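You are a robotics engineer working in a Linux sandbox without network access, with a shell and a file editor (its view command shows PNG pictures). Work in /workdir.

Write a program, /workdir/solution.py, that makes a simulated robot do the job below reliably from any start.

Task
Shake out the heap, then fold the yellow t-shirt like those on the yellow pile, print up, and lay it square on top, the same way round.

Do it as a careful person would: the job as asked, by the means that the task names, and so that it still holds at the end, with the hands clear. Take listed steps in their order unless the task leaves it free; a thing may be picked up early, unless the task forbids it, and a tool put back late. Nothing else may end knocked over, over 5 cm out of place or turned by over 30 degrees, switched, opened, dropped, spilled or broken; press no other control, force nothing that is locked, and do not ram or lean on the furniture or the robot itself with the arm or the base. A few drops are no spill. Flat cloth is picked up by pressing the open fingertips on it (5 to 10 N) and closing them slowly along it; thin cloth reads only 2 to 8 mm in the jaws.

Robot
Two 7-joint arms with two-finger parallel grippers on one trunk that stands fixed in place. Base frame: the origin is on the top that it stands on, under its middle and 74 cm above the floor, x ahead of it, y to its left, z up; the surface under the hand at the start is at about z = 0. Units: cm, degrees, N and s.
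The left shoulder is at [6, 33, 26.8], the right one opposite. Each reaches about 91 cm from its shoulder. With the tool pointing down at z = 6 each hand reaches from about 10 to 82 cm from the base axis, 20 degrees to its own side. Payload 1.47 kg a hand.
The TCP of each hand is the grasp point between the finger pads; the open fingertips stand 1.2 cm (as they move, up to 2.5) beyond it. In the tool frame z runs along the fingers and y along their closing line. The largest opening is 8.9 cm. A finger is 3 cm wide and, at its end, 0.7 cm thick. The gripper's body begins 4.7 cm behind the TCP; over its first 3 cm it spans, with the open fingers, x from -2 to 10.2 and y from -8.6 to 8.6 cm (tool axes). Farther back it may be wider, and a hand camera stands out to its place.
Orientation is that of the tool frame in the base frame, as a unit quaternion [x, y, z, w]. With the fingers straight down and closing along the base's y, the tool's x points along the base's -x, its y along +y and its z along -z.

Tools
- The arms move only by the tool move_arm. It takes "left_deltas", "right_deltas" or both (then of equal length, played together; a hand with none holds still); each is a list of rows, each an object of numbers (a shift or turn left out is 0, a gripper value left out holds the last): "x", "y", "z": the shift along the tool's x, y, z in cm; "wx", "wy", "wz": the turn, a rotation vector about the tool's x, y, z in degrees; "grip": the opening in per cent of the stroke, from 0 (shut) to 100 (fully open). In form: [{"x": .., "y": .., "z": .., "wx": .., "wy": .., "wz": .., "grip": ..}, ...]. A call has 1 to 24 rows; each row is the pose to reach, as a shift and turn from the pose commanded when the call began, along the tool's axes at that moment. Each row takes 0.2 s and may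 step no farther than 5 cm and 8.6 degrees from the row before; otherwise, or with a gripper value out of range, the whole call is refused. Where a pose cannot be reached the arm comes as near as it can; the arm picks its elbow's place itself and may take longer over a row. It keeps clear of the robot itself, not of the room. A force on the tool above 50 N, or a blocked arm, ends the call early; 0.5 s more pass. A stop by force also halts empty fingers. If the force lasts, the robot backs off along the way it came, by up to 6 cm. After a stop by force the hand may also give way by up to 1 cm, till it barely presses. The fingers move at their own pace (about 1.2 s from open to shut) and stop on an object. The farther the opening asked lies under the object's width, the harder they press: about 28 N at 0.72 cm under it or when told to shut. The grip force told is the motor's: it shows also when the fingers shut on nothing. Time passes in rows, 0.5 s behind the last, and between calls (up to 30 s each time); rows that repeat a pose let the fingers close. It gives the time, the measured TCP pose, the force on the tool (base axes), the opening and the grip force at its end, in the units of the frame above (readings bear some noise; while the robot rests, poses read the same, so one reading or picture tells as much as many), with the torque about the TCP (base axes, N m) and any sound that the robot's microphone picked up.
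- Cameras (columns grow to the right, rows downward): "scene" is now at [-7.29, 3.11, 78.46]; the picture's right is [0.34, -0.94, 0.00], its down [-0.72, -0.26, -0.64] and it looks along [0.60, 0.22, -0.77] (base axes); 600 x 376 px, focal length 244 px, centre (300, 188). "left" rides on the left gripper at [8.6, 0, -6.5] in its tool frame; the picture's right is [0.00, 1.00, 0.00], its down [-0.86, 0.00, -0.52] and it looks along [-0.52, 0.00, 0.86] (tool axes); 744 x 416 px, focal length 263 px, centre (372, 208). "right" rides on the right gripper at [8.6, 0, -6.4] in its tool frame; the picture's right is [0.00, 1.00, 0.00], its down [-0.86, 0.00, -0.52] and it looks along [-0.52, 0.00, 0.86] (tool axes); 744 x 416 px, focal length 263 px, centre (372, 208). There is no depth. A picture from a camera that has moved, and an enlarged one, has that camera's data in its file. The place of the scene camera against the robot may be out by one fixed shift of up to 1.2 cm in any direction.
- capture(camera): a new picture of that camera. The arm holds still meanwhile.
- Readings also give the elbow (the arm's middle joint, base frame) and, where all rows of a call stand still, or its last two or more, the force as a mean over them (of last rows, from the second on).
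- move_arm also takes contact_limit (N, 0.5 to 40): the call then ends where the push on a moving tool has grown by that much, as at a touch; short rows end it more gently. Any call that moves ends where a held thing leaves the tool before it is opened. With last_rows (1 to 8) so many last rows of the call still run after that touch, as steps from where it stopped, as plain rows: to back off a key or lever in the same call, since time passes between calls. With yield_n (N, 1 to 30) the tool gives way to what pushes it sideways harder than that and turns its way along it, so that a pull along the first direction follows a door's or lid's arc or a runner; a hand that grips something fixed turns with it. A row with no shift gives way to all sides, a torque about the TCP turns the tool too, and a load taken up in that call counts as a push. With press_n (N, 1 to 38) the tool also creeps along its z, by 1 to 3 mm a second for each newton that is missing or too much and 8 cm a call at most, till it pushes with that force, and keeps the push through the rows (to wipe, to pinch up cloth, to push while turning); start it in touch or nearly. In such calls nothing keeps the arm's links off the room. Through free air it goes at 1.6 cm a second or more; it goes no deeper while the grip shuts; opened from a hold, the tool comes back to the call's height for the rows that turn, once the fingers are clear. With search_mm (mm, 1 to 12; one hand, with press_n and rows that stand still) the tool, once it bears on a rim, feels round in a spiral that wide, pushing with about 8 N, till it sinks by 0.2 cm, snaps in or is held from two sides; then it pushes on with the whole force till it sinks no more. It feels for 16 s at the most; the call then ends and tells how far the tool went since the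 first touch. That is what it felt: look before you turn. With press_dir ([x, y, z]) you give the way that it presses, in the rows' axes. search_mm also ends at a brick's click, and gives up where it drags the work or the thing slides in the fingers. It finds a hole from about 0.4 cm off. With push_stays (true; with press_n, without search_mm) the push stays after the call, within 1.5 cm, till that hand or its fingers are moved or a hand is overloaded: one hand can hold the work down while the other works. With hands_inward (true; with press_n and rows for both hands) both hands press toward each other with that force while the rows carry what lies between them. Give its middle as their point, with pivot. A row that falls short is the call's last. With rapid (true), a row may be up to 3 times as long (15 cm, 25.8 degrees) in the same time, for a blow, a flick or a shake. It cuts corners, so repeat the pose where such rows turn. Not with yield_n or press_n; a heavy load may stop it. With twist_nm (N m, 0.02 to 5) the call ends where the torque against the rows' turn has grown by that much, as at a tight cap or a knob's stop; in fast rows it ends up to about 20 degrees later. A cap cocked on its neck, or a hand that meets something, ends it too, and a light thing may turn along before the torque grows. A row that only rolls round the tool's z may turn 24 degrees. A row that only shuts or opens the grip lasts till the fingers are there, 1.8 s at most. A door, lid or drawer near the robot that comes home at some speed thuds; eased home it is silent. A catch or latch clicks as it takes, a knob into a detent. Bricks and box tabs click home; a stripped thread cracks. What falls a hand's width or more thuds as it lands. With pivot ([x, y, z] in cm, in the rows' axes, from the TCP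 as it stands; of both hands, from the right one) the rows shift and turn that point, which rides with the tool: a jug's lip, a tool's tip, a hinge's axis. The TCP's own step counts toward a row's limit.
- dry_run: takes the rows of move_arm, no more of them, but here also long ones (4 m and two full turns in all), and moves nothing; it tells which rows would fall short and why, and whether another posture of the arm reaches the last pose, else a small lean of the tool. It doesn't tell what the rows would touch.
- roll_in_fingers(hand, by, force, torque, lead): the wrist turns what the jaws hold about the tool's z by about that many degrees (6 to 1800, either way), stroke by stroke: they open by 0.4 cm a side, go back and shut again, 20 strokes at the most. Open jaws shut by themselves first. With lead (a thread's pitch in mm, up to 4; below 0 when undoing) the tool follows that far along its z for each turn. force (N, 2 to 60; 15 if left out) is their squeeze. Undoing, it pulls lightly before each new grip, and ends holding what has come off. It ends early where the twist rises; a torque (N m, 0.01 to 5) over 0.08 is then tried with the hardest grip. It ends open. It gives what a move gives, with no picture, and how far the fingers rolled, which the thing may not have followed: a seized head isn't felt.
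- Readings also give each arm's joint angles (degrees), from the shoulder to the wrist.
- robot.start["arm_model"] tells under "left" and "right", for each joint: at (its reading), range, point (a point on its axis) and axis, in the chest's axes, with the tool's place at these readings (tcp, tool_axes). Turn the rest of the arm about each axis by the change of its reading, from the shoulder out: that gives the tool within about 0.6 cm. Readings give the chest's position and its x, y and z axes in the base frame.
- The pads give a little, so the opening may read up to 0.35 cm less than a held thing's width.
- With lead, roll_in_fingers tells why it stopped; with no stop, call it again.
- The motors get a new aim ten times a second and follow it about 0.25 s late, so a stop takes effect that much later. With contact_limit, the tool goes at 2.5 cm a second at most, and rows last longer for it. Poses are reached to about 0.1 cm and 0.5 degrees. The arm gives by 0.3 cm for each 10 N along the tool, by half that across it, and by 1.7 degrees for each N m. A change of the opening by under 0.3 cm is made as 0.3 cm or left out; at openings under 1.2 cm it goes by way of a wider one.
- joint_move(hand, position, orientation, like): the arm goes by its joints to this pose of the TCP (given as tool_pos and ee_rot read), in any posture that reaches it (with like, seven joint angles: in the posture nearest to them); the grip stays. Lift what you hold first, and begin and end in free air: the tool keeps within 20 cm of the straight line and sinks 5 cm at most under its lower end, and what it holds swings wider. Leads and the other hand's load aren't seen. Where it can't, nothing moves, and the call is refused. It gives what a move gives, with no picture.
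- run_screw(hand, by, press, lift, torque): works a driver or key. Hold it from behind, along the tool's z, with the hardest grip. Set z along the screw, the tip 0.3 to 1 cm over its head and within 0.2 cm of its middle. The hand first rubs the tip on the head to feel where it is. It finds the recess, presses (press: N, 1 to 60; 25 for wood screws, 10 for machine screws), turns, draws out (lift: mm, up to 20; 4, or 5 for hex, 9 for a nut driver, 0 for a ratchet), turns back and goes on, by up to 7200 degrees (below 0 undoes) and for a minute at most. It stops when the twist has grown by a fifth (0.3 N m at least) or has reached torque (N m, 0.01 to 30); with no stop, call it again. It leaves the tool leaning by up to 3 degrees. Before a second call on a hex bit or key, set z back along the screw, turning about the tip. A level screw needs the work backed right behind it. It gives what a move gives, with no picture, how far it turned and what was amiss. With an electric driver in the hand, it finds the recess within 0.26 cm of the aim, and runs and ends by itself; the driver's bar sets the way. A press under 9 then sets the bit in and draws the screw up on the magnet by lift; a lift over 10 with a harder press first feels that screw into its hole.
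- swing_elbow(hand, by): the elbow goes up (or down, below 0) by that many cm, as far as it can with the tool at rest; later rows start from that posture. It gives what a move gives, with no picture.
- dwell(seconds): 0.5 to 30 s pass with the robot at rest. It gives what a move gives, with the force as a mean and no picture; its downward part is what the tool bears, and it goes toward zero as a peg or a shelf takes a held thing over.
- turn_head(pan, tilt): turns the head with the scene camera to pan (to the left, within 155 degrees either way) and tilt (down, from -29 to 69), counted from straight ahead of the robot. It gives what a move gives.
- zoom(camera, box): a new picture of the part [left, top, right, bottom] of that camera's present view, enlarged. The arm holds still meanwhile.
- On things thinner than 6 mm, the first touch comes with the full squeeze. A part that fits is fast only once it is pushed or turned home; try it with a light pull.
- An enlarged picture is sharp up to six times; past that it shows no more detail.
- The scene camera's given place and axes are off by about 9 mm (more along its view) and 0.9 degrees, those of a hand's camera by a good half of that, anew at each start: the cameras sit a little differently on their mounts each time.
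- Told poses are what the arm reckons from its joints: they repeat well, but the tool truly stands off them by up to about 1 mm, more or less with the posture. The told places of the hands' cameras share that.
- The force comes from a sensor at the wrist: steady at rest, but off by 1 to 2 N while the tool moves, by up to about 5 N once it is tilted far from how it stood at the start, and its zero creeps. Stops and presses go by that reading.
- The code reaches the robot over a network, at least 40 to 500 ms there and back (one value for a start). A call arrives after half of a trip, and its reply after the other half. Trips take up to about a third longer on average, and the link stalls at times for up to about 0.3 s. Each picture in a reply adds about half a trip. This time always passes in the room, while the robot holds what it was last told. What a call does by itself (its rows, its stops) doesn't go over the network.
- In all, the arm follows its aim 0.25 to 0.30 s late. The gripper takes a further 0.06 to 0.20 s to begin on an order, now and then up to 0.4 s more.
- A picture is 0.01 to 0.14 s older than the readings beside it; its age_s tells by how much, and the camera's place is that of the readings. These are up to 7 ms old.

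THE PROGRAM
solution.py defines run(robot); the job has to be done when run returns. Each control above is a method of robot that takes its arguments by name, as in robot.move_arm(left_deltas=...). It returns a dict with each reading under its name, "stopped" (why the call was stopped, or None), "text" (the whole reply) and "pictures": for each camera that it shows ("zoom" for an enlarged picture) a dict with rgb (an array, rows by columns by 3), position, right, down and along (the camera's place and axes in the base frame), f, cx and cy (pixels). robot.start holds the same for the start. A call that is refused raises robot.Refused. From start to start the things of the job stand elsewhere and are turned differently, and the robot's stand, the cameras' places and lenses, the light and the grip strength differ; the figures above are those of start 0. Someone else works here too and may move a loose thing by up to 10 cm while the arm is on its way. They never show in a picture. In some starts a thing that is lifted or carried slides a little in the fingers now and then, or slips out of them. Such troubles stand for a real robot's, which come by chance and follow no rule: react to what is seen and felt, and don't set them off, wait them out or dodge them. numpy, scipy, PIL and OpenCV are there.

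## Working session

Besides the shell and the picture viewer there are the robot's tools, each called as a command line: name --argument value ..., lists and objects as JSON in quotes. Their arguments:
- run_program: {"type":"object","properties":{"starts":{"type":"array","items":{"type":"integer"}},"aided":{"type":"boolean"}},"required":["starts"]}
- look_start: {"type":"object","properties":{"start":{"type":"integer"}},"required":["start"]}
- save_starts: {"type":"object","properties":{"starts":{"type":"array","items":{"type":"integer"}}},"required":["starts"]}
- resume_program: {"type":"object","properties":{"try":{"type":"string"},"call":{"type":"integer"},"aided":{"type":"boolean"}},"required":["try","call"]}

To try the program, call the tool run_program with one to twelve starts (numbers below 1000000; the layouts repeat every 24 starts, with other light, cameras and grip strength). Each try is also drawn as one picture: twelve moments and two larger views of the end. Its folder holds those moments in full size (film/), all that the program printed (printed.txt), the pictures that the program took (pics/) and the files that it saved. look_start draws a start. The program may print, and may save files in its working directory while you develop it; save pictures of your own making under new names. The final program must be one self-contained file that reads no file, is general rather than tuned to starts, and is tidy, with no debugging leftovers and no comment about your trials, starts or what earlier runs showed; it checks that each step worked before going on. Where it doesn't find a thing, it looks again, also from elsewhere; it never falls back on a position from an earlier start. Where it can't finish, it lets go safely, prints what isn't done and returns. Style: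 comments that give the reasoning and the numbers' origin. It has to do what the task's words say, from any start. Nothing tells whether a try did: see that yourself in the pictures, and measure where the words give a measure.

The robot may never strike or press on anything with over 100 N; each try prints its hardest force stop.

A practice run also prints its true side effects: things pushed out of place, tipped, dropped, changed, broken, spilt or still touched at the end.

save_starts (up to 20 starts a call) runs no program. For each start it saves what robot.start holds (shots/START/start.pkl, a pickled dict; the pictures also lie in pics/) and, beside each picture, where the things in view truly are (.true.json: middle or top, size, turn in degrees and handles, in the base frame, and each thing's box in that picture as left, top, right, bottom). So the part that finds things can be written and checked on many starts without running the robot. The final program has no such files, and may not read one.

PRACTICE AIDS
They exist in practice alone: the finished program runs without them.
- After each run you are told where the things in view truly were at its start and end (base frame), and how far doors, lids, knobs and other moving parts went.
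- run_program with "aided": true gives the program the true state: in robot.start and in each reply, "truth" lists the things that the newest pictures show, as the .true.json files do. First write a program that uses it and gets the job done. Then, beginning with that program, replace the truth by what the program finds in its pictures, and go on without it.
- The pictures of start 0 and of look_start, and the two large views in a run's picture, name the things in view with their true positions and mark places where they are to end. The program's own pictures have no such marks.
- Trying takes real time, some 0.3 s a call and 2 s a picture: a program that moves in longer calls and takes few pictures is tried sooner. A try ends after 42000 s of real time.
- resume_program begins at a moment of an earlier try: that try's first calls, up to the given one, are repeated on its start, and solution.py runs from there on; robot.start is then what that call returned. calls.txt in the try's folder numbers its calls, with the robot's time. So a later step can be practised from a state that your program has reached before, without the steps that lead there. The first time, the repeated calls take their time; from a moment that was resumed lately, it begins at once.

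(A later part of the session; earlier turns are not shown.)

View /workdir/runs/018_start92/film.png

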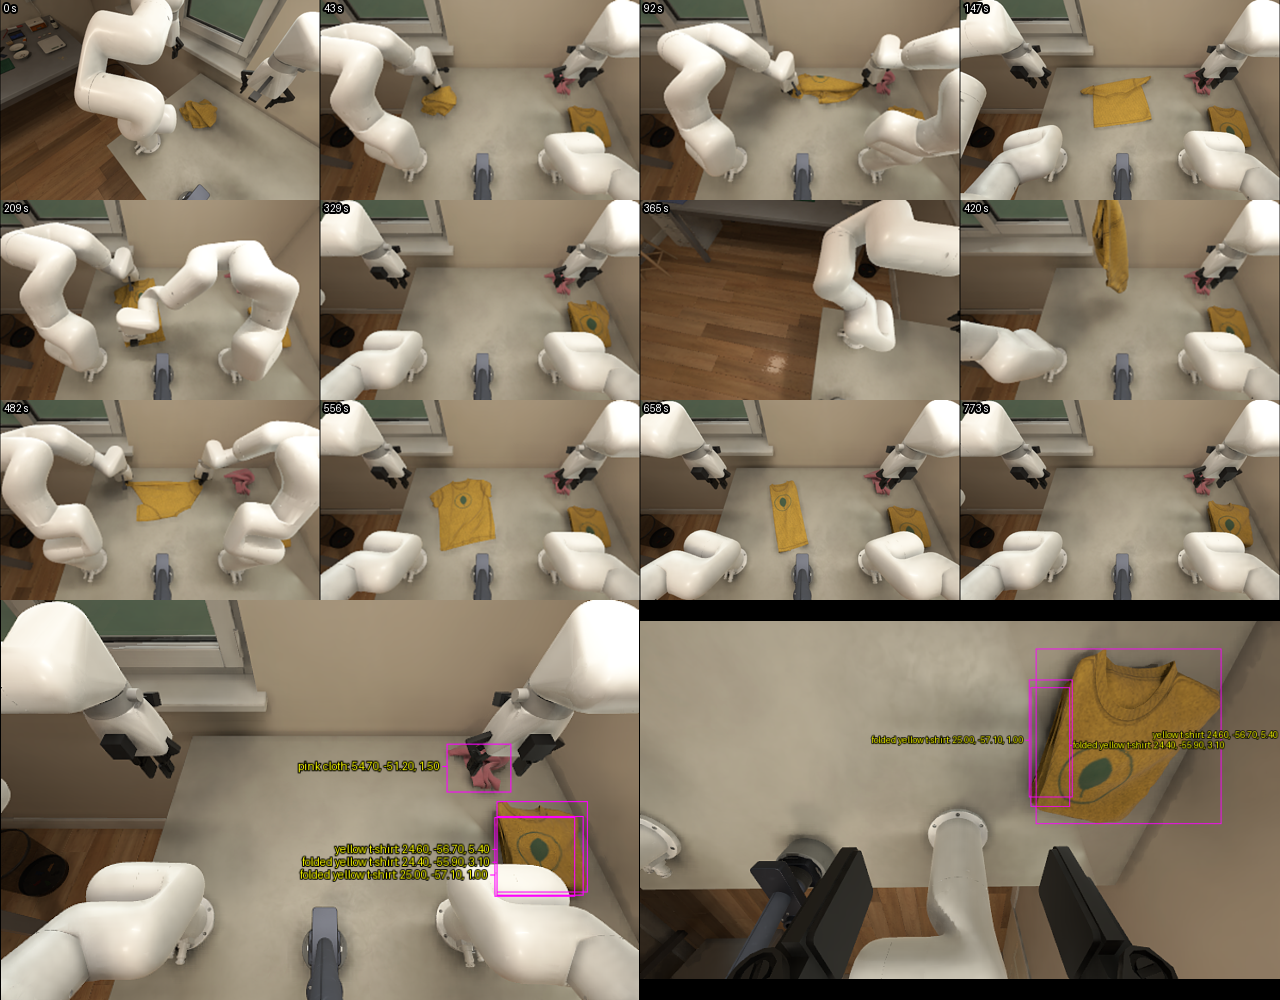

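```bash
cat /tmp/all.txt 2>/dev/null; cd /workdir; ls; ls src work | head -150; cat work/build.sh; cat work/all.sh
```

```text
__pycache__
old
pics
runs
shots
solution.py
src
start0
work
src:
a_geo.py
b_see.py
b_see2.py
c_arm.py
d_job.py
y18.py
y_log.py
z10.py
z11.py
z14.py
z15.py
z16.py
z17.py

work:
a.png
a1.png
a2.png
a3.png
all.sh
b.png
build.sh
cl
ik.py
kin.py
lib0.py
mk.sh
mock.py
plan.py
rooms.pkl
rooms24.pkl
s0.png
s1.png
sheet.py
states.pkl
t1.py
t10.py
t11.py
t12.py
t13.py
t14.py
t15.py
t16.py
t17.py
t18.py
t19.py
t2.py
t20.py
t21.py
t22.py
t23.py
t24.py
t25.py
t26.py
t27.py
t28.py
t29.py
t3.py
t30.py
t31.py
t32.py
t33.py
t4.py
t40.py
t41.py
t42.py
t43.py
t44.py
t45.py
t46.py
t47.py
t48.py
t49.py
t5.py
t50.py
t51.py
t52.py
t53.py
t54.py
t55.py
t55.txt
t56.py
t57.py
t58.py
t59.py
t6.py
t60.py
t61.py
t62.py
t63.py
t64.py
t65.py
t66.py
t67.py
t68.py
t69.py
t7.py
t70.py
t71.py
t72.py
t8.py
t9.py
truth24.pkl
view.py
why.sh
#!/bin/bash
# usage: build.sh [extra files...]
cd /workdir; cat src/a_geo.py src/b_see.py src/b_see2.py src/c_arm.py src/d_job.py "$@" > solution.py; python3 -m py_compile solution.py
#!/bin/bash
cd /workdir; export OMP_NUM_THREADS=1
python3 work/mock.py $(seq 0 11) > /tmp/m1.txt 2>&1 &  python3 work/mock.py $(seq 12 23) > /tmp/m2.txt 2>&1; wait
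cat /tmp/m1.txt /tmp/m2.txt | grep -v "at call" | cut -c1-160 | tr '\n' '|' | sed 's/---/\n/g'
```

```bash
cd /workdir; cat src/d_job.py
```

```text
# ---------------------------------------------------------------------- the job

PILE_TOP = 4.1        # two folded shirts
PILE_SIZE = vec(18.3, 22.3)  # in plan views
PACKET_LENGTH = 23.5  # the roll of the fold takes up about 1 cm of this
FOLD_LINE = LENGTH - PACKET_LENGTH
# A pinch doubles what it takes. The front alone is 2 plies in the jaws, with the back 4, with a flap 8.
BOTH_LAYERS, ALL_LAYERS = 0.28, 0.62
# Opening and press for a pinch through all layers, and what is tried next if it takes too few.
DEEP_PINCHES = ((65, 7), (85, 10), (100, 10))
HALF_INSET, HALF_LEAN = 2.0, 10
# A hand's camera on its tool, and the middle of what it sees clear of the fingers: the field
# runs from 7 degrees on one side of the tool's z to 38 on the other, so it is 0.9 heights long.
CAMERA, CLEAR_VIEW = vec(8.6, 0, -6.5), vec(-0.32, 0, 1)
PACKET_VIEW = 40  # a camera's height for a packet, which is 29 cm from corner to corner
# From the heap to the pile takes about 6 minutes. There is patience for three attempts.
LAST_RESTART, PATIENCE = 700, 1020
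MISSED = "it is not on it at all"


def side_tuck(frame, side, hem=0.0, shoulder=41.6):
    """Both hands' works to fold a side under. They pinch the crease at hem and shoulder, lift it
    till the flap hangs free, and lay it down toward the flap, which so trails under the body."""
    tracks = []
    for y, lift in ((hem + 1.8, 10.0), (shoulder - 1.8, 14.5)):
        out, z = np.transpose([(0, 0), (-3, 4), (-lift - 2, lift), (2 - lift, lift - 2), (-1.5, 2.3), (1, 0.9)])
        tracks.append(np.c_[side * (crease_x(y) + out - AJAR * STROKE / 2), y + 0 * z, TIP + z])
    # The hands draw apart by 1 cm, which keeps the crease straight.
    gap = tracks[1] - tracks[0]
    span = norm(gap[0]) + vec(0, 1, 1, 1, 1, 0.5)
    spread = (span - norm(gap))[:, None] / 2 * unit(gap[0])
    return [(frame.world(track), frame.angle - 90 * side, 15) for track in (tracks[0] - spread, tracks[1] + spread)]


def half_tuck(frame, sides=(-7.5, 7.5), y=FOLD_LINE, opening=DEEP_PINCHES[0][0]):
    """The same across the strip, with the hem as the flap. The jaws close exactly along the strip,
    and the hands lean apart, as they are wider than their grips are far from each other."""
    bite = opening * STROKE / 2
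    depth, lift = PACKET_LENGTH - bite, y - bite + 2
    ahead, z = np.transpose([(0, 0), (3, 4), (depth + 2, lift), (depth - 2, lift - 2), (1.5, 3.2), (-1, 1.8)])
    return [(frame.world(np.c_[x - k * HALF_INSET + 0 * z, y + ahead, TIP + z]), frame.angle, 15,
             -k * HALF_LEAN * frame.axes[0], True) for k, x in zip((-1, 1), sides)]


def all_tucks(frame, sides=(1, -1)):
    return [side_tuck(frame, k) for k in sides] + [half_tuck(frame)]


# The ways to hold a packet by its fold: the tool's yaw, and how far it is tipped about the closing line.
HOLDS = np.array(list(product((90, -90), (0, 10, -10, 20, -20, 30, -30, 40, -40))), float)


def packet_ways(room, hand, fold, options, costs):
    """For each hold, the best of some options to take the shut fingertips through a list of
    stops (ahead of the fold, height, lean toward the collar)."""
    yaws = fold.angle + HOLDS[:, :1]
    upright = tool_axes(np.c_[np.zeros((len(HOLDS), 3)), yaws, HOLDS[:, 1:] * along(yaws[:, 0])])
    ahead, z, lean = np.reshape(options, (-1, 3)).T
    axes = Rotation.from_rotvec(np.outer(lean, np.r_[fold.axes[0], 0]), degrees=True).as_matrix() @ upright[:, None]
    tcp = fold.world(np.c_[0 * z, ahead, z]) - TIP * axes[..., 2]
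    paths = pose_of(hand, tcp.reshape(-1, 3), axes.reshape(-1, 3, 3), 0).reshape(-1, len(options[0]), 6)
    paths[..., 3] = np.degrees(np.unwrap(np.radians(paths[..., 3])))
    fine = subdivide(paths, 2)
    rooms = room.clearance(hand, fine, joints_along(hand, fine)).min(-1).reshape(len(HOLDS), -1)
    worths = merit(rooms) - costs
    best = np.arange(len(HOLDS)) * len(options) + worths.argmax(1)
    return Plan(worths.max(1), rooms.ravel()[best], paths[best])


BITES = ((60, 3.8), (75, 4.8))  # opening, and how much of the packet it takes; the second after a poor first
LAY_LEAN, OVERHANG = 45, 5


def lifting_ways(room, hand, fold, bite=BITES[0][1]):
    """The packet is stood up on its collar end. At the grip the tool leans by 8 degrees,
    so that one finger stands on the packet and the other on the table."""
    depth = PACKET_LENGTH - bite
    stops = [(bite, 0.5, 8), (bite + 0.3, 3, 8), (bite + 1.5, 6, 8), (bite + 0.2 * depth, 0.55 * depth, 4),
             (bite + 0.55 * depth, 0.95 * depth, 0), (bite + 0.7 * depth, PILE_TOP + depth + 4, 0)]
    return packet_ways(room, hand, fold, [stops], 0)


def laying_ways(room, hand, fold, bite=BITES[0][1]):
    """The collar end is set down a little too far, and drawn into its place as the fold comes
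    down. The fingers lean toward the collar, so that the cloth leaves them nearly level and
    keeps no hump. Where room is short, the lean and that distance give way."""
    end, depth, options, costs = bite - 0.5, PACKET_LENGTH - bite, [], []
    for lean, kept, overhang in product((0, 15, 30, LAY_LEAN, 55), (1, 0.3), (0, 2, 3.5, OVERHANG)):
        back, last = end + depth + overhang - 2.5 * np.sin(np.radians(lean)), kept * min(lean, LAY_LEAN)
        stops = [(12, depth + 4, 0), (back, depth + 3, lean), (back, depth - 0.5, lean),
                 (end + 0.5 * depth - 0.5, 0.7 * depth - 1, (lean + last) / 2), (end + 2.5, 3.8, last), (end, 1.4, last),
                 (end - 4, 3.5, last)]
        options.append(np.array(stops) + (0, PILE_TOP, 0))
        costs.append((abs(lean - LAY_LEAN) + LAY_LEAN - last) / 18 + (OVERHANG - overhang) / 3)
    return packet_ways(room, hand, fold, options, np.array(costs))


def carry_plan(up, down):
    """The tool holds the packet alike at both ends, so that it hangs straight."""
    worths = np.minimum(up.worth, down.worth) + 0.3 * (up.worth + down.worth) - (HOLDS[:, 1] / 12) ** 2
    best = worths.argmax()
    return Plan(worths[best], min(up.room[best], down.room[best]), (up.paths[best], down.paths[best]))


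def lay_profile(depth):
    """(ahead, z) from shaking to lying, for cloth that hangs `depth` cm from the fingertips.
    It touches down at a shallow slope, so the lowest edge trails instead of tucking under,
    and is drawn a little at the end to pull it smooth."""
    top = depth + TIP + 3
    return np.array([[depth / 2, top + 10], [depth + 3, top], [depth - 5, top - 7], [3, TIP + 2.2], [0, TIP + 0.8]])


HEM_SPAN, HEM_DEPTH = 29.5, LENGTH - 2.5  # between the hands when taut, and hanging from them
NARROW = 30  # per cent: an opening that takes a corner and little else
LOAD = [(k * 6.0, depth, 4.0) for k in (1, -1) for depth in (5, 14)]  # the hanging packet, as balls


class Layout:
    """Finds places on the table where the cloth has room and the hands can do their work."""

    CELL = 3

    def __init__(self, room, things):
        self.room = room
        self.grid = lattice(np.arange(-18, 85, self.CELL), np.arange(-60, 62, self.CELL))
        self.free = np.minimum(room.free(self.grid), norm(self.grid[..., None, :] - things).min(-1) - 4)
        self.reach = {}
        for hand, high in product(HANDS, (False, True)):
            rooms = []
            for turn in (-100, 0, 100) if high else (-120, -60, 0, 60, 120):
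                poses = np.concatenate([at_height(self.grid, 46.0 if high else TIP),
                                        bearing(hand, self.grid)[..., None] + turn, 0 * self.grid], -1)
                rooms.append(room.clearance_at(hand, within_reach(hand, poses) if high else poses))
            self.reach[hand, high] = np.maximum(np.max(rooms, 0), -10)

    def value(self, layer, points):
        cells = np.moveaxis((points[..., :2] - self.grid[0, 0]) / self.CELL, -1, 0)
        return ndimage.map_coordinates(layer, cells, order=1, cval=-20)

    def places(self, cloth, tasks, angles, hands=HANDS):
        """For each angle the best frame and its room. cloth: local points that must lie on free
        table; tasks: pairs of lists of local points, one list for each hand."""
        origins = lattice(np.arange(4, 70, 1.5), np.arange(-44, 46, 1.5)).reshape(-1, 2)
        found = []
        for angle in angles:
            turned = Frame((0, 0), angle)

            def reached(hand, points):
                return np.min([self.value(self.reach[hand, p[2] > 25], origins + p[:2]) for p in turned.world(points)], 0)

            rooms = [self.value(self.free, origins + p) for p in turned.world(cloth)]
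            for first, second in tasks:
                rooms.append(np.max([np.minimum(reached(h, first), reached(OTHER[h], second)) for h in hands], 0))
            # Of places that are all roomy enough, the one with the most room all round is taken.
            rooms = np.array(rooms)
            best = np.argmax(np.minimum(rooms.min(0), ENOUGH + 2) + 0.1 * np.minimum(rooms, 12).mean(0))
            found.append((rooms[:, best].min(), Frame(origins[best], angle)))
        return found

    def flat_places(self):
        """Frames for the open shirt, with what each is worth to the folds that follow."""
        tasks = [[work[0][[0, 2, -1]] for work in fold] for fold in all_tucks(Frame((0, 0), 90))]
        tasks.append([np.insert(lay_profile(HEM_DEPTH)[[1, -1]], 0, k * HEM_SPAN / 2, 1) for k in (1, -1)])
        found = []
        for clear, frame in self.places(PATTERN.outline[::20], tasks, np.arange(-180, 180, 15)):
            if clear > -1:
                worths = [plan_pair(self.room, fold).worth for fold in all_tucks(frame)]
                found.append((min(merit(clear), *worths) + 0.3 * np.mean(worths), frame))
        return found


class Job:
    def __init__(self, robot):
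        self.first_pictures = list(robot.start["pictures"].values())
        self.room = find_room(self.first_pictures)
        self.arms = Arms(robot, self.room)
        self.head, self.offsets = None, [np.zeros(2)]
        self.pile = self.pile_views = self.pile_hand = self.layout = self.flat_places = None
        self.done = []  # what was done to the shirt since it was last shaken out
        self.shakes = 0  # how often it was shaken out since it last lay fit to be folded

    def begin(self, what):
        self.done.append(what)
        print(f"{self.arms.last['clock']:.0f} s: {what}")

    def early(self):
        """Whether there is still time to begin anew."""
        return self.arms.last["clock"] < LAST_RESTART

    # ---- looking

    def picture(self, camera):
        return self.arms.call("capture", camera=camera)["pictures"][camera]

    def scene(self, pan, tilt):
        if self.head != (pan, tilt):
            self.arms.call("turn_head", pan=pan, tilt=tilt)
            self.head = pan, tilt
        return self.picture("scene")

    def look_down(self, hand, centre, z, height, turn=0):
        """The patch at a place, as a hand's camera sees it from a height above it.
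        turn is the side that the camera should be on, counted from the bearing."""
        out = bearing(hand, centre)
        turns, leans = lattice(np.arange(-170, 171, 20), (0, 10, -10, 20, 30)).reshape(-1, 2).T
        views = np.c_[np.zeros((len(turns), 3)), out + turns, np.outer(leans, along(out))]
        views[:, :3] = at_height(centre, z) - tool_axes(views) @ (CAMERA + height * CLEAR_VIEW)
        worths = merit(self.room.clearance_at(hand, views)) - abs(turns - turn) / (50 if turn else 200) - abs(leans) / 10
        self.arms.travel({hand: views[np.argmax(worths)]})
        seen = patches(self.picture(hand), self.room, z)
        return min(seen, key=lambda patch: norm(patch.centre - centre) - patch.area / 30, default=None)

    @staticmethod
    def nearer_hand(point):
        return min(HANDS, key=lambda hand: norm(point - SHOULDER[hand][:2]))

    def measure_packet(self, hand, centre, z, turn=0):
        """Looks at a folded shirt from above, again if it is not in the middle of the view."""
        for _ in range(3):
            patch = self.look_down(hand, centre, z, PACKET_VIEW, turn)
            if patch is None:
                break
            if not patch.cut and norm(patch.centre - centre) < 3.5:
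                return Packet(patch)
            centre = patch.centre
        raise Trouble("no folded shirt is seen there")

    def find_pile(self, pictures):
        """The first yellow patch that proves from near to be a square packet, and the hand that saw it."""
        seen = [patch for picture in pictures for patch in patches(picture, self.room, PILE_TOP)]
        for patch in sorted(seen, key=lambda p: -p.box()[3] - min(len(p.printed()), 200) / 1000):
            hand = self.nearer_hand(patch.centre)
            try:
                pile = self.measure_packet(hand, patch.centre, PILE_TOP)
            except Trouble:
                continue
            if pile.fill > SQUARE + 0.04:
                return pile, hand
        return None, None

    def survey(self):
        """Finds the pile and what else lies on the table, and where the shirt can be folded."""
        pictures = []
        for views in (((-115, 58), (-55, 58), (0, 58)), ((-150, 50), (-85, 66), (-25, 45), (55, 58), (115, 58))):
            self.arms.park()
            fresh = [self.picture(hand) for hand in HANDS] + [self.scene(*view) for view in views]
            pictures += fresh
            self.room = self.arms.room = find_room(self.first_pictures + pictures)
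            self.pile, self.pile_hand = self.find_pile(fresh)
            if self.pile:
                break
        else:
            raise Trouble("the yellow pile was not found")
        patch = self.pile.patch
        things = [other_things(picture, self.room) for picture in pictures + [patch.picture]]
        self.layout = Layout(self.room, np.concatenate(things + [patch.points[::23], patch.outline[::6]]))
        down, places = laying_ways(self.room, self.pile_hand, self.pile_fold()), []
        for worth, frame in self.layout.flat_places():
            up = lifting_ways(self.room, self.pile_hand, Frame(frame.world((0, FOLD_LINE)), frame.angle))
            places.append((worth + 0.5 * carry_plan(up, down).worth, frame))
        if not places:
            raise Trouble("no place on the table has room for folding")
        self.flat_places = places
        self.arms.park()

    def measure_pile(self):
        """Two looks with the hand turned opposite ways, so that the error of the camera's mount cancels."""
        first = self.measure_packet(self.pile_hand, self.pile.origin, PILE_TOP, 90)
        second = self.measure_packet(self.pile_hand, first.origin, PILE_TOP, -90)
        self.pile_views, self.pile = (first, second), copy(second)
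        Frame.__init__(self.pile, (first.origin + second.origin) / 2, first.angle + wrap(second.angle - first.angle) / 2)

    def trued(self, picture):
        """A picture of the head's camera, shifted by what the hands' cameras found it to be off."""
        offset = np.median(self.offsets, 0)
        return dict(picture, position=picture["position"] + np.r_[offset, 0], offset=offset)
< truncated lines 279-500 >
... cm a newton, and a pinch holds at least 5 N.
        while True:
            arms.check_hold(HANDS)
            pull = -np.mean([arms.reading(hand, "force")[:2] @ outward[hand] for hand in HANDS])
            if pull > 1.0 or span > planned + (6 if shakes else 3):
                break
            span += 2.5 if planned > 35 else 1.5
            arms.follow(at_span(3))
        span -= np.clip(pull - 0.8, 0, 2.5) * planned / 60
        if shakes:
            self.shake(at_span(3), shakes)
        laying = arms.sidestep(at_span(slice(4, None)))
        arms.follow({hand: path[0] for hand, path in laying.items()}, 7)
        arms.follow({hand: path[1:] for hand, path in laying.items()})
        arms.check_hold(HANDS)
        arms.let_go(HANDS)
        arms.park()

    def by_hem(self, patch, body):
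        """Lays the shirt from its hem corners into a place for folding. It is turned over if it
        lies open without showing its print; under a collar flap the print cannot be told."""
        inset, grips = NARROW * STROKE / 2 - 0.4, []
        for k in (1, -1):
            way = unit(vec(k, -1))
            corner = patch.rim_from(body, HEM_CORNER * (k, 1) - 6 * way, way)
            grips.append((body.world(corner - inset * way), heading(way @ body.axes)))
        face_down = patch.rim_from(body, vec(0, 20), vec(0, 1))[1] > 37 and len(patch.printed()) < FULL_PRINT / 3
        candidates = []
        for (worth, frame), sign in product(self.flat_places, (1, -1)):
            works, turn = self.carry_works(grips, Frame(frame.world((0, 1)), frame.angle), sign, HEM_SPAN, HEM_DEPTH, 30)
            if abs(turn) < 150:
                candidates.append((worth + 5 * sign * (-1 if face_down else 1), works, turn))
        paths = self.best_carry(candidates)
        self.take(patch, paths, NARROW)
        self.spread(paths, 0)

    def by_sleeves(self, patch, tips, span):
        face_down = len(patch.printed()) < FULL_PRINT / 3
        paths = self.spread_plan([self.rim_grip(patch, tip) for tip in tips], span=span - 2.5, liking=2 if face_down else -2)
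        self.take(patch, paths)
        self.spread(paths, 1)

    def by_diagonal(self, patch, corners):
        paths = self.spread_plan([self.rim_grip(patch, corner) for corner in corners])
        self.take(patch, paths)
        self.spread(paths, 2)

    def open_further(self, patch):
        """Lays the shirt down once more, from the best two corners that it shows; False if there are none."""
        done, body, shirt = self.done, find_hem(patch), Shirt(patch)
        known = shirt.misfit < 2.4
        tops = known and done[-2:] != ["sleeves"] * 2 and shirt.top_grips()
        # What the hem's corners have left crooked, though print up, lies at the hem itself.
        again = done[-1] == "hem" and tops and len(patch.printed()) > FULL_PRINT
        if body and not again and done[-3:] != ["hem"] * 3:
            self.begin("hem")
            self.by_hem(patch, body)
            return True
        if tops:
            self.begin("sleeves")
            self.by_sleeves(patch, *tops)
            return True
        for k in (1, -1):
            corners = [shirt.free_corner(point) for point in (HEM_CORNER * (k, 1), SLEEVE_TIP * (-k, 1))]
            if known and all(corner is not None for corner in corners) and done[-1] != "diagonal":
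                self.begin("diagonal")
                self.by_diagonal(patch, corners)
                return True
        return False

    # ---- folding

    def plan_fold(self, works):
        plan = plan_pair(self.room, works)
        need(plan.room)
        return plan.paths

    def tuck(self, paths):
        """Lifts the pinched crease, lays it down over its flap and lets go."""
        self.arms.follow({hand: path[1:3] for hand, path in paths.items()}, 4.0)
        self.arms.follow({hand: path[3:] for hand, path in paths.items()}, 3.0)
        self.arms.check_hold(HANDS)
        self.arms.let_go(HANDS, NARROW)

    def fold_side(self, shirt):
        k, patch = shirt.open_sides[0], shirt.patch
        hem, shoulder = (patch.rim_from(shirt, vec(k * crease_x(y), y), vec(0, way))[1] for y, way in ((8, -1), (34, 1)))
        self.begin("side")
        paths = self.plan_fold(side_tuck(shirt, k, hem, shoulder))
        shifts = self.take(patch, paths, crease=True)
        self.tuck({hand: shifted(path, shifts[hand]) for hand, path in paths.items()})
        self.arms.park()

    def fold_across(self, shirt):
        """Folds the hem half under, and gives the packet's middle. Flaps that are not caught in the
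        pinch would swing open as the strip hangs, so a thin pinch is smoothed out and made anew."""
        arms, patch, y = self.arms, shirt.patch, shirt.neck - PACKET_LENGTH
        sides = [patch.rim_from(shirt, vec(0, y), vec(k, 0))[0] for k in (-1, 1)]
        self.begin("across")
        paths = self.plan_fold(half_tuck(shirt, sides, y))
        shift = np.mean(list(self.hover(patch, {hand: path[0] for hand, path in paths.items()}, 26.0).values()), 0)
        grips = {hand: shifted(raised(path[0], 0.3), shift) for hand, path in paths.items()}
        for opening, force in DEEP_PINCHES:
            arms.pinch(grips, opening, force=force)
            if all(arms.holds(hand, ALL_LAYERS) for hand in HANDS) or (opening, force) == DEEP_PINCHES[-1]:
                break
            arms.splay({"press_n": 4}, HANDS, 0, opening)
        arms.check_hold(HANDS)
        # The way up and down depends on how much cloth the jaws have gathered.
        for track, *_ in half_tuck(shirt, sides, y, opening):
            paths[min(HANDS, key=lambda hand: norm(paths[hand][0, :2] - track[0, :2]))][:, :3] = track
        self.tuck({hand: shifted(path, shift) for hand, path in paths.items()})
        # The cloth that was in the jaws rolls out behind them.
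        return shirt.world((0, y - 1 - opening * STROKE / 2 + PACKET_LENGTH / 2)) + shift

    # ---- stacking

    def pile_fold(self):
        """Where the packet's fold is to lie. The sleeve that was folded last widens its right side by about 1 cm."""
        return Frame(self.pile.world((-0.4, -PACKET_LENGTH / 2)), self.pile.angle)

    def carry(self, packet):
        """Takes the packet by the middle of its fold, as only one hand reaches the pile, and lays it there."""
        arms, hand, goal = self.arms, self.pile_hand, self.pile_fold()
        first = self.done.count("carry") == 1
        opening, bite = BITES[0 if first else 1]
        plan = carry_plan(lifting_ways(self.room, hand, packet.fold, bite), laying_ways(self.room, hand, goal, bite))
        need(plan.room)
        up, down = plan.paths
        # The inner finger keeps its place on the packet while the outer one sweeps the fold in.
        closing = tool_axes(up[0])[:, 1]
        draw = closing * np.sign(closing[:2] @ packet.axes[1]) * (1, 1, -1) * opening * STROKE / 2
        start = up[0] - np.r_[draw, 0, 0, 0]
        shift = self.hover(packet.patch, {hand: start}, 12.0)[hand]
        arms.pinch({hand: shifted(start, shift)}, opening, {hand: draw})
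        if not arms.holds(hand, ALL_LAYERS if first else ONE_PLY):
            raise Trouble("the pinch has not taken all of the packet's layers")
        arms.follow({hand: shifted(up[1:], shift)}, 3.5)
        arms.check_hold([hand])
        arms.travel({hand: down[0]}, LOAD)
        arms.check_hold([hand])
        self.begin("pile")
        arms.follow({hand: down[:2]}, 3.5)
        arms.follow({hand: down[2:-1]}, 2.5)
        # The lower finger stays clear of the pile as the jaws open, and is drawn out level.
        rise = 0.3 + 1.6 * abs(arms.axes(hand)[2, 1])
        back, z = np.transpose([(0.2, 0.3 * rise), (0.5, 0.7 * rise), (1, rise), (1.3, rise), (2.3, rise + 0.5),
                                (3.5, rise + 0.7), (4.7, rise + 1.2), (5, 5.5), (5, 9.5)])
        arms.play({hand: arms.pose(hand) + np.c_[np.outer(-back, goal.axes[1]), z, np.zeros((len(z), 3))]}, {hand: 36})

    def smooth(self, y):
        """Hanging from one point leaves the packet drawn together; two fingertips stroke it apart."""
        arms, hand = self.arms, self.pile_hand
        ways = ways_to_work(self.room, hand, self.pile.world([(0, y, PILE_TOP + TIP + 1)] * 2), self.pile.angle + 90, 15)
        best = np.argmax(merit(ways.rooms) - ways.costs)
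        if ways.rooms[best] > TOO_TIGHT:
            arms.travel({hand: raised(ways.paths[best, 0], 8)})
            arms.splay(arms.touch({hand: ways.paths[best, 0]}, 50, 4), [hand], 50, 90)
            arms.let_go([hand], 90)

    def stack(self, middle):
        """Lays the packet that is there on the pile, unless it is better folded anew."""
        self.begin("carry")
        self.arms.park([OTHER[self.pile_hand]])
        packet = self.measure_packet(self.pile_hand, middle, 1.5)
        if self.early() and packet.flaw():
            self.done = []
            raise Trouble(f"the packet is not neat: {packet.flaw()}")
        self.carry(packet)
        for y in (7, -6):  # at the collar, and where it was held
            self.smooth(y)

    def flaw_on_pile(self):
        """What is amiss with the shirt on the pile, or None. It is seen from the same two sides as
        the bare pile was, and measured against that. Its extent is what both views show covered,
        and the shift of its print between them tells how high that lies."""
        z, grid = PILE_TOP + 2, lattice(np.arange(-16, 16, Shape.CELL), np.arange(-18, 18, Shape.CELL))
        covered, prints, cameras, ripples = True, [], [], []
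        for turn in (-90, 90):
            patch = self.look_down(self.pile_hand, self.pile.origin, z, PACKET_VIEW, turn)
            if patch is None:
                raise Trouble("the pile is not in view")
            camera, green = patch.picture["position"], patch.printed()
            if len(green) < FULL_PRINT:
                return "its print does not show"
            bare = min(self.pile_views, key=lambda view: norm(view.patch.picture["position"] - camera))
            front = Frame(np.median(green, 0), bare.angle)
            covered = covered & (patch.outside(bare.world(grid)) < 0)
            prints.append(bare.local(front.origin))
            cameras.append(bare.local(camera))
            ripples.append(patch.ripple(front))
        base, points, (aside, ahead) = cameras[1] - cameras[0], grid[covered], np.mean(prints, 0)
        height = z + PACKET_VIEW * (prints[0] - prints[1]) @ base / max(base @ base, 100)
        overhangs = np.array([-points.min(0), points.max(0)]) - PILE_SIZE / 2
        if height < PILE_TOP + 2.3:  # a loosely folded shirt adds about 4 cm
            return MISSED
        # The views make it look about 0.5 cm larger on each side, and the pile shows where it is short.
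        if overhangs.max() > 2 or overhangs.min() < -1.6:
            return "its edges are off those of the pile"
        # The print's middle is 15 cm from the collar's edge.
        if abs(aside) > OFF_MIDDLE or not -2.2 < ahead + 15 - PILE_SIZE[1] / 2 < 4:
            return "its collar is out of place"
        if len(points) * Shape.CELL ** 2 < SQUARE * np.ptp(points, axis=0).prod():
            return "it is not square"
        # A wrinkle shows from both sides, the step down to the pile only from one.
        return "it is wrinkled" if min(ripples) > PACKET_RIPPLE else None

    # ---- the whole

    def recover(self):
        """Sets down whatever is held, and clears the view."""
        arms = self.arms
        if arms.blocked:
            arms.draw_back()
        low = [hand for hand in HANDS if arms.pose(hand)[2] < 16]
        high = [hand for hand in HANDS if arms.holds(hand) and hand not in low]
        if low + high[1:]:
            arms.let_go(low + high[1:])
        arms.park([hand for hand in HANDS if hand not in high[:1]])
        if high:
            self.done = []
            self.set_down(high[0])

    def foldable(self, shirt):
        """An open shirt that is not smooth is laid down again, unless that has not helped twice."""
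        done = self.done
        if not (done and shirt.straight and done.count("side") < 4 and done.count("across") < 3):
            return False
        if not shirt.smooth and "side" not in done and done.count("hem") < 3 and self.early():
            return False
        return all(plan_pair(self.room, works).room > TOO_TIGHT for works in all_tucks(shirt, shirt.open_sides))

    def step(self):
        """Looks at the shirt and does the next thing to it."""
        patch, done = self.look(), self.done
        if patch is None and "askew" not in done:
            raise Trouble("the shirt is not in view")
        if patch is None or self.off_pile(patch.points).min() < -5:
            self.fetch(patch)
        elif "across" in done and done.count("carry") < 3 and patch.area < 550:  # a packet covers 400 cm2
            self.stack(patch.centre)
        elif self.foldable(shirt := FaceUp(patch)):
            self.shakes = 0
            if shirt.open_sides:
                self.fold_side(shirt)
            else:
                self.measure_pile()
                self.stack(self.fold_across(shirt))
        elif not 0 < len(done) < 8 or not self.open_further(patch):
            self.shake_out(patch)

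    def work(self):
        """Goes on till the shirt lies neatly on the pile. Gives what is left undone, or None."""
        troubles = 0  # in a row
        while self.arms.last["clock"] < PATIENCE and troubles < 12:
            try:
                if troubles:
                    self.recover()
                if not self.flat_places:
                    self.survey()
                elif self.done[-1:] != ["pile"]:
                    self.step()
                else:
                    flaw = self.flaw_on_pile()
                    if flaw is None or not self.early():
                        return flaw and f"the shirt does not lie neatly on the pile: {flaw}"
                    self.done.append("missed" if flaw == MISSED else "askew")
                    raise Trouble(f"the shirt does not lie neatly on the pile: {flaw}")
                troubles = 0
            except (Trouble, ValueError, IndexError) as trouble:  # the last two from an outline that is no shape
                print("Trying again, as", trouble)
                troubles += 1
        return "the shirt is not folded and laid on the pile"

    def stand_clear(self):
        """Leaves the hands empty and away from the cloth."""
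        for _ in range(3):
            try:
                return self.recover()
            except Trouble as trouble:
                print("The hands are not clear yet, as", trouble)
        self.arms.call("move_arm", **{hand + "_deltas": [{"grip": 100.0}] for hand in HANDS})


def run(robot):
    job = Job(robot)
    undone = job.work()
    job.stand_clear()
    print(f"Not done: {undone}." if undone else "Done: the shirt is folded and lies on the pile.")
```

```bash
cd /workdir; ps aux | grep mock | head; cat /tmp/m1.txt /tmp/m2.txt | grep -v "at call" | cut -c1-160 | tr '\n' '|' | sed 's/---/\n/g'; echo; awk 'length>125 {print FILENAME": "FNR": "$0}' src/a_geo.py src/b_see.py src/b_see2.py src/c_arm.py src/d_job.py; head -40 work/mock.py
```

```text
agent    15667  0.0  0.0   4320  2660 ?        S    01:36   0:00 grep mock

src/a_geo.py: 275:         return np.min([self.high[0] + self.WALL_GAP - u, v - self.low[1] + self.WALL_GAP, sill + self.WALL_GAP], 0) - self.doubt
src/b_see2.py: 126:         fine, coarse = (ndimage.gaussian_filter(light * plain, cells)[plain] / ndimage.gaussian_filter(1.0 * plain, cells)[plain]
src/b_see2.py: 219:             super().__init__(self.crease.world(self.crease.local(self.origin) * (1, -1)), wrap(2 * self.crease.angle - 180 - angle))
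src/c_arm.py: 47:     return Plan(worths[i, j], min(rooms[i, j], max(gaps[i, j], gaps[i, j] / 4)), {LEFT: left.paths[i], RIGHT: right.paths[j]})
src/c_arm.py: 158:     postures = elbow_up(hand, np.r_[paths_between(hand, here, goal), paths_round(hand, here, goal)][:, [4, 5, 8, 11, 12, 16]])
src/c_arm.py: 266:         rooms = [self.foresee(hand, subdivide(np.insert(ways, 0, self.pose(hand), 1), 3)).rooms for hand, ways in tries.items()]
src/c_arm.py: 364:         self.follow({h: [raised(p, 3.5), raised(p, 0.7)] for h, p in grips.items()}, 2.5, grips=dict.fromkeys(grips, opening))
"""Kinematic stand-in with a scripted cloth, to find crashes and planning dead ends."""
import sys, os, pickle, time, shutil, numpy as np, cv2
from scipy.spatial.transform import Rotation as Rot
PILES={0:(35,-41,0),1:(-30,-38,-60),2:(28,-48,10),3:(-27,-42,-20),4:(-20,-38,-45),5:(30,-55,0),6:(-32,-41,-55),7:(22,-55,10),8:(-21,-40,-20),9:(-25,-37,-45),10:(-22,-38,-40),11:(32,-48,0),
12:(-25,-35,-40),13:(16,-56,0),14:(-24,-35,-45),15:(-28,-42,-70),16:(12,-58,0),17:(12,-54,-15),18:(25,-64,0),19:(30,-55,0),20:(22,-56,0),21:(-26,-45,-35),22:(31,-50,-20),23:(-34,-41,-35)}
PILES.update({0:(34.1,-38.3,1),1:(-31.4,-39.1,-59),12:(-23.5,-36.6,-37),13:(19,-55.4,-10),15:(-27.7,-41.2,-76),17:(14.4,-61.2,-14),18:(26.1,-59.9,3),22:(32.2,-58.7,-24),3:(-26.8,-44.1,-26),4:(-18.6,-39.1,-44),5:(32.6,-60.4,16),8:(-19.8,-39.2,-30)})
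PILES.update({6:(-30.3,-41.2,-58),9:(-24,-37.3,-49),10:(-20.7,-38.9,-47),14:(-24.3,-34.5,-46),21:(-26.8,-44.2,-46),23:(-31.8,-40,-30),16:(11.4,-56.7,-5),2:(30,-48,10),7:(22,-55,0),11:(32,-48,5),19:(30,-60,10),20:(24,-58,0)})
PINK={0:(58,-46),2:(58,-43),5:(58,-56),7:(54,-52),11:(58,-44),13:(45,-50),16:(45,-50),17:(47,-54),18:(60,-58),19:(60,-55),20:(55,-52),22:(58,-50)}
def al(a): return np.array([np.cos(np.radians(a)),np.sin(np.radians(a))])
def W(o,a,P): P=np.array(P,float); return o+P[...,:1]*al(a-90)+P[...,1:]*al(a)
def hd(v): return np.degrees(np.arctan2(v[1],v[0]))
HALF=[(15,0),(15,22),(16.5,23.5),(22,31),(14,39),(5,42)]
TEE=HALF+[(-x,y) for x,y in HALF[::-1]]
def circ(c,r): return np.array([c+r*al(a) for a in range(0,360,20)])
class Refused(Exception): pass
class Mock:
    Refused=Refused
    def __init__(s,start,seed=0):
        s.rng=np.random.default_rng(seed+start); s.start=dict(pickle.load(open(f'/workdir/shots/{start}/start.pkl','rb'))); d=s.start
        s.p={h:np.array(d[h+'_tool_pos'],float) for h in('left','right')}; s.R={h:Rot.from_quat(d[h+'_ee_rot']).as_matrix() for h in s.p}
        s.q={h:np.array(d[h+'_joint angles'])*M.JOINT_SENSE[h] for h in s.p}; s.room=M.find_room(list(d['pictures'].values())); s.worst=(99,''); s.thick=0.4; s.fz={h:0 for h in s.p}; s.swings=0
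        s.w={h:8.9 for h in s.p}; s.held={h:False for h in s.p}; s.clock=0; s.pan,s.tilt=d['head pan, tilt']; s.f=d['pictures']['scene']['f']; s.vel={h:np.array([1.,0]) for h in s.p}
        c=np.array(M.HEAPS[start]); a=s.rng.uniform(0,360); s.pile=PILES[start]; s.pink=np.array(PINK.get(start,(-2,-62)),float)
        s.set(c,a,[(11,0),(6,6),(4,11),(-5,8),(-10,6),(-9,-5),(0,-11),(7,-7)],None); s.stage=0; s.maxstep=0; s.tr=[]
        d['truth']=s.truth()
    def set(s,o,a,poly,green,corners=None,neck=(0,0),z=0.5):
        s.o,s.a,s.z=o,a,z; s.poly=W(o,a,poly); s.green=None if green is None else W(o,a,green)
        s.corners=W(o,a,corners if corners is not None else [(1,1),(2,2),(3,3),(4,1)]); s.neck=W(o,a,neck)
    def truth(s):
        return [dict(name='yellow t-shirt',centre=[*s.o,1],own_corners=[[*c,0.1] for c in s.corners.round(1).tolist()],neck=[*s.neck.round(1).tolist(),0.1],lies_open=0,top_z=round(s.rng.uniform(3,5),1),corners=[[*c,0.1] for c in s.corners.round(1).tolist()]),dict(name='folded yellow t-shirt',centre=[*s.pile[:2],3.1],yaw=s.pile[2]-90)]
    def reply(s,**k):
        r=dict(stopped=None,text='',clock=round(s.clock,1),pictures={},truth=s.truth())
        both=all(s.held.values()); v=s.p['left']-s.p['right']; pull=max(np.linalg.norm(v)-getattr(s,'taut',99),0)*0.8 if both else 0
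        for h in s.p:
            r.update({h+'_tool_pos':s.p[h].round(2).tolist(),h+'_ee_rot':Rot.from_matrix(s.R[h]).as_quat().round(3).tolist(),h+'_force':(v/np.linalg.norm(v)*pull*(-1 if h=='left' else 1)).round(1).tolist()[:2]+[s.fz[h]],
                      h+'_gripper_width':s.thick if s.held[h] else round(s.w[h],2),h+'_elbow':M.links(h,s.q[h])[0][3].tolist(),h+'_joint angles':(s.q[h]*M.JOINT_SENSE[h]).round(1).tolist()})
        r.update(k); return r
    def move_arm(s,left_deltas=None,right_deltas=None,rapid=False,press_n=None,press_dir=None):
        assert press_n is None or type(press_n) in (int,float)
        was=dict(s.held); n=0; rel={}
```

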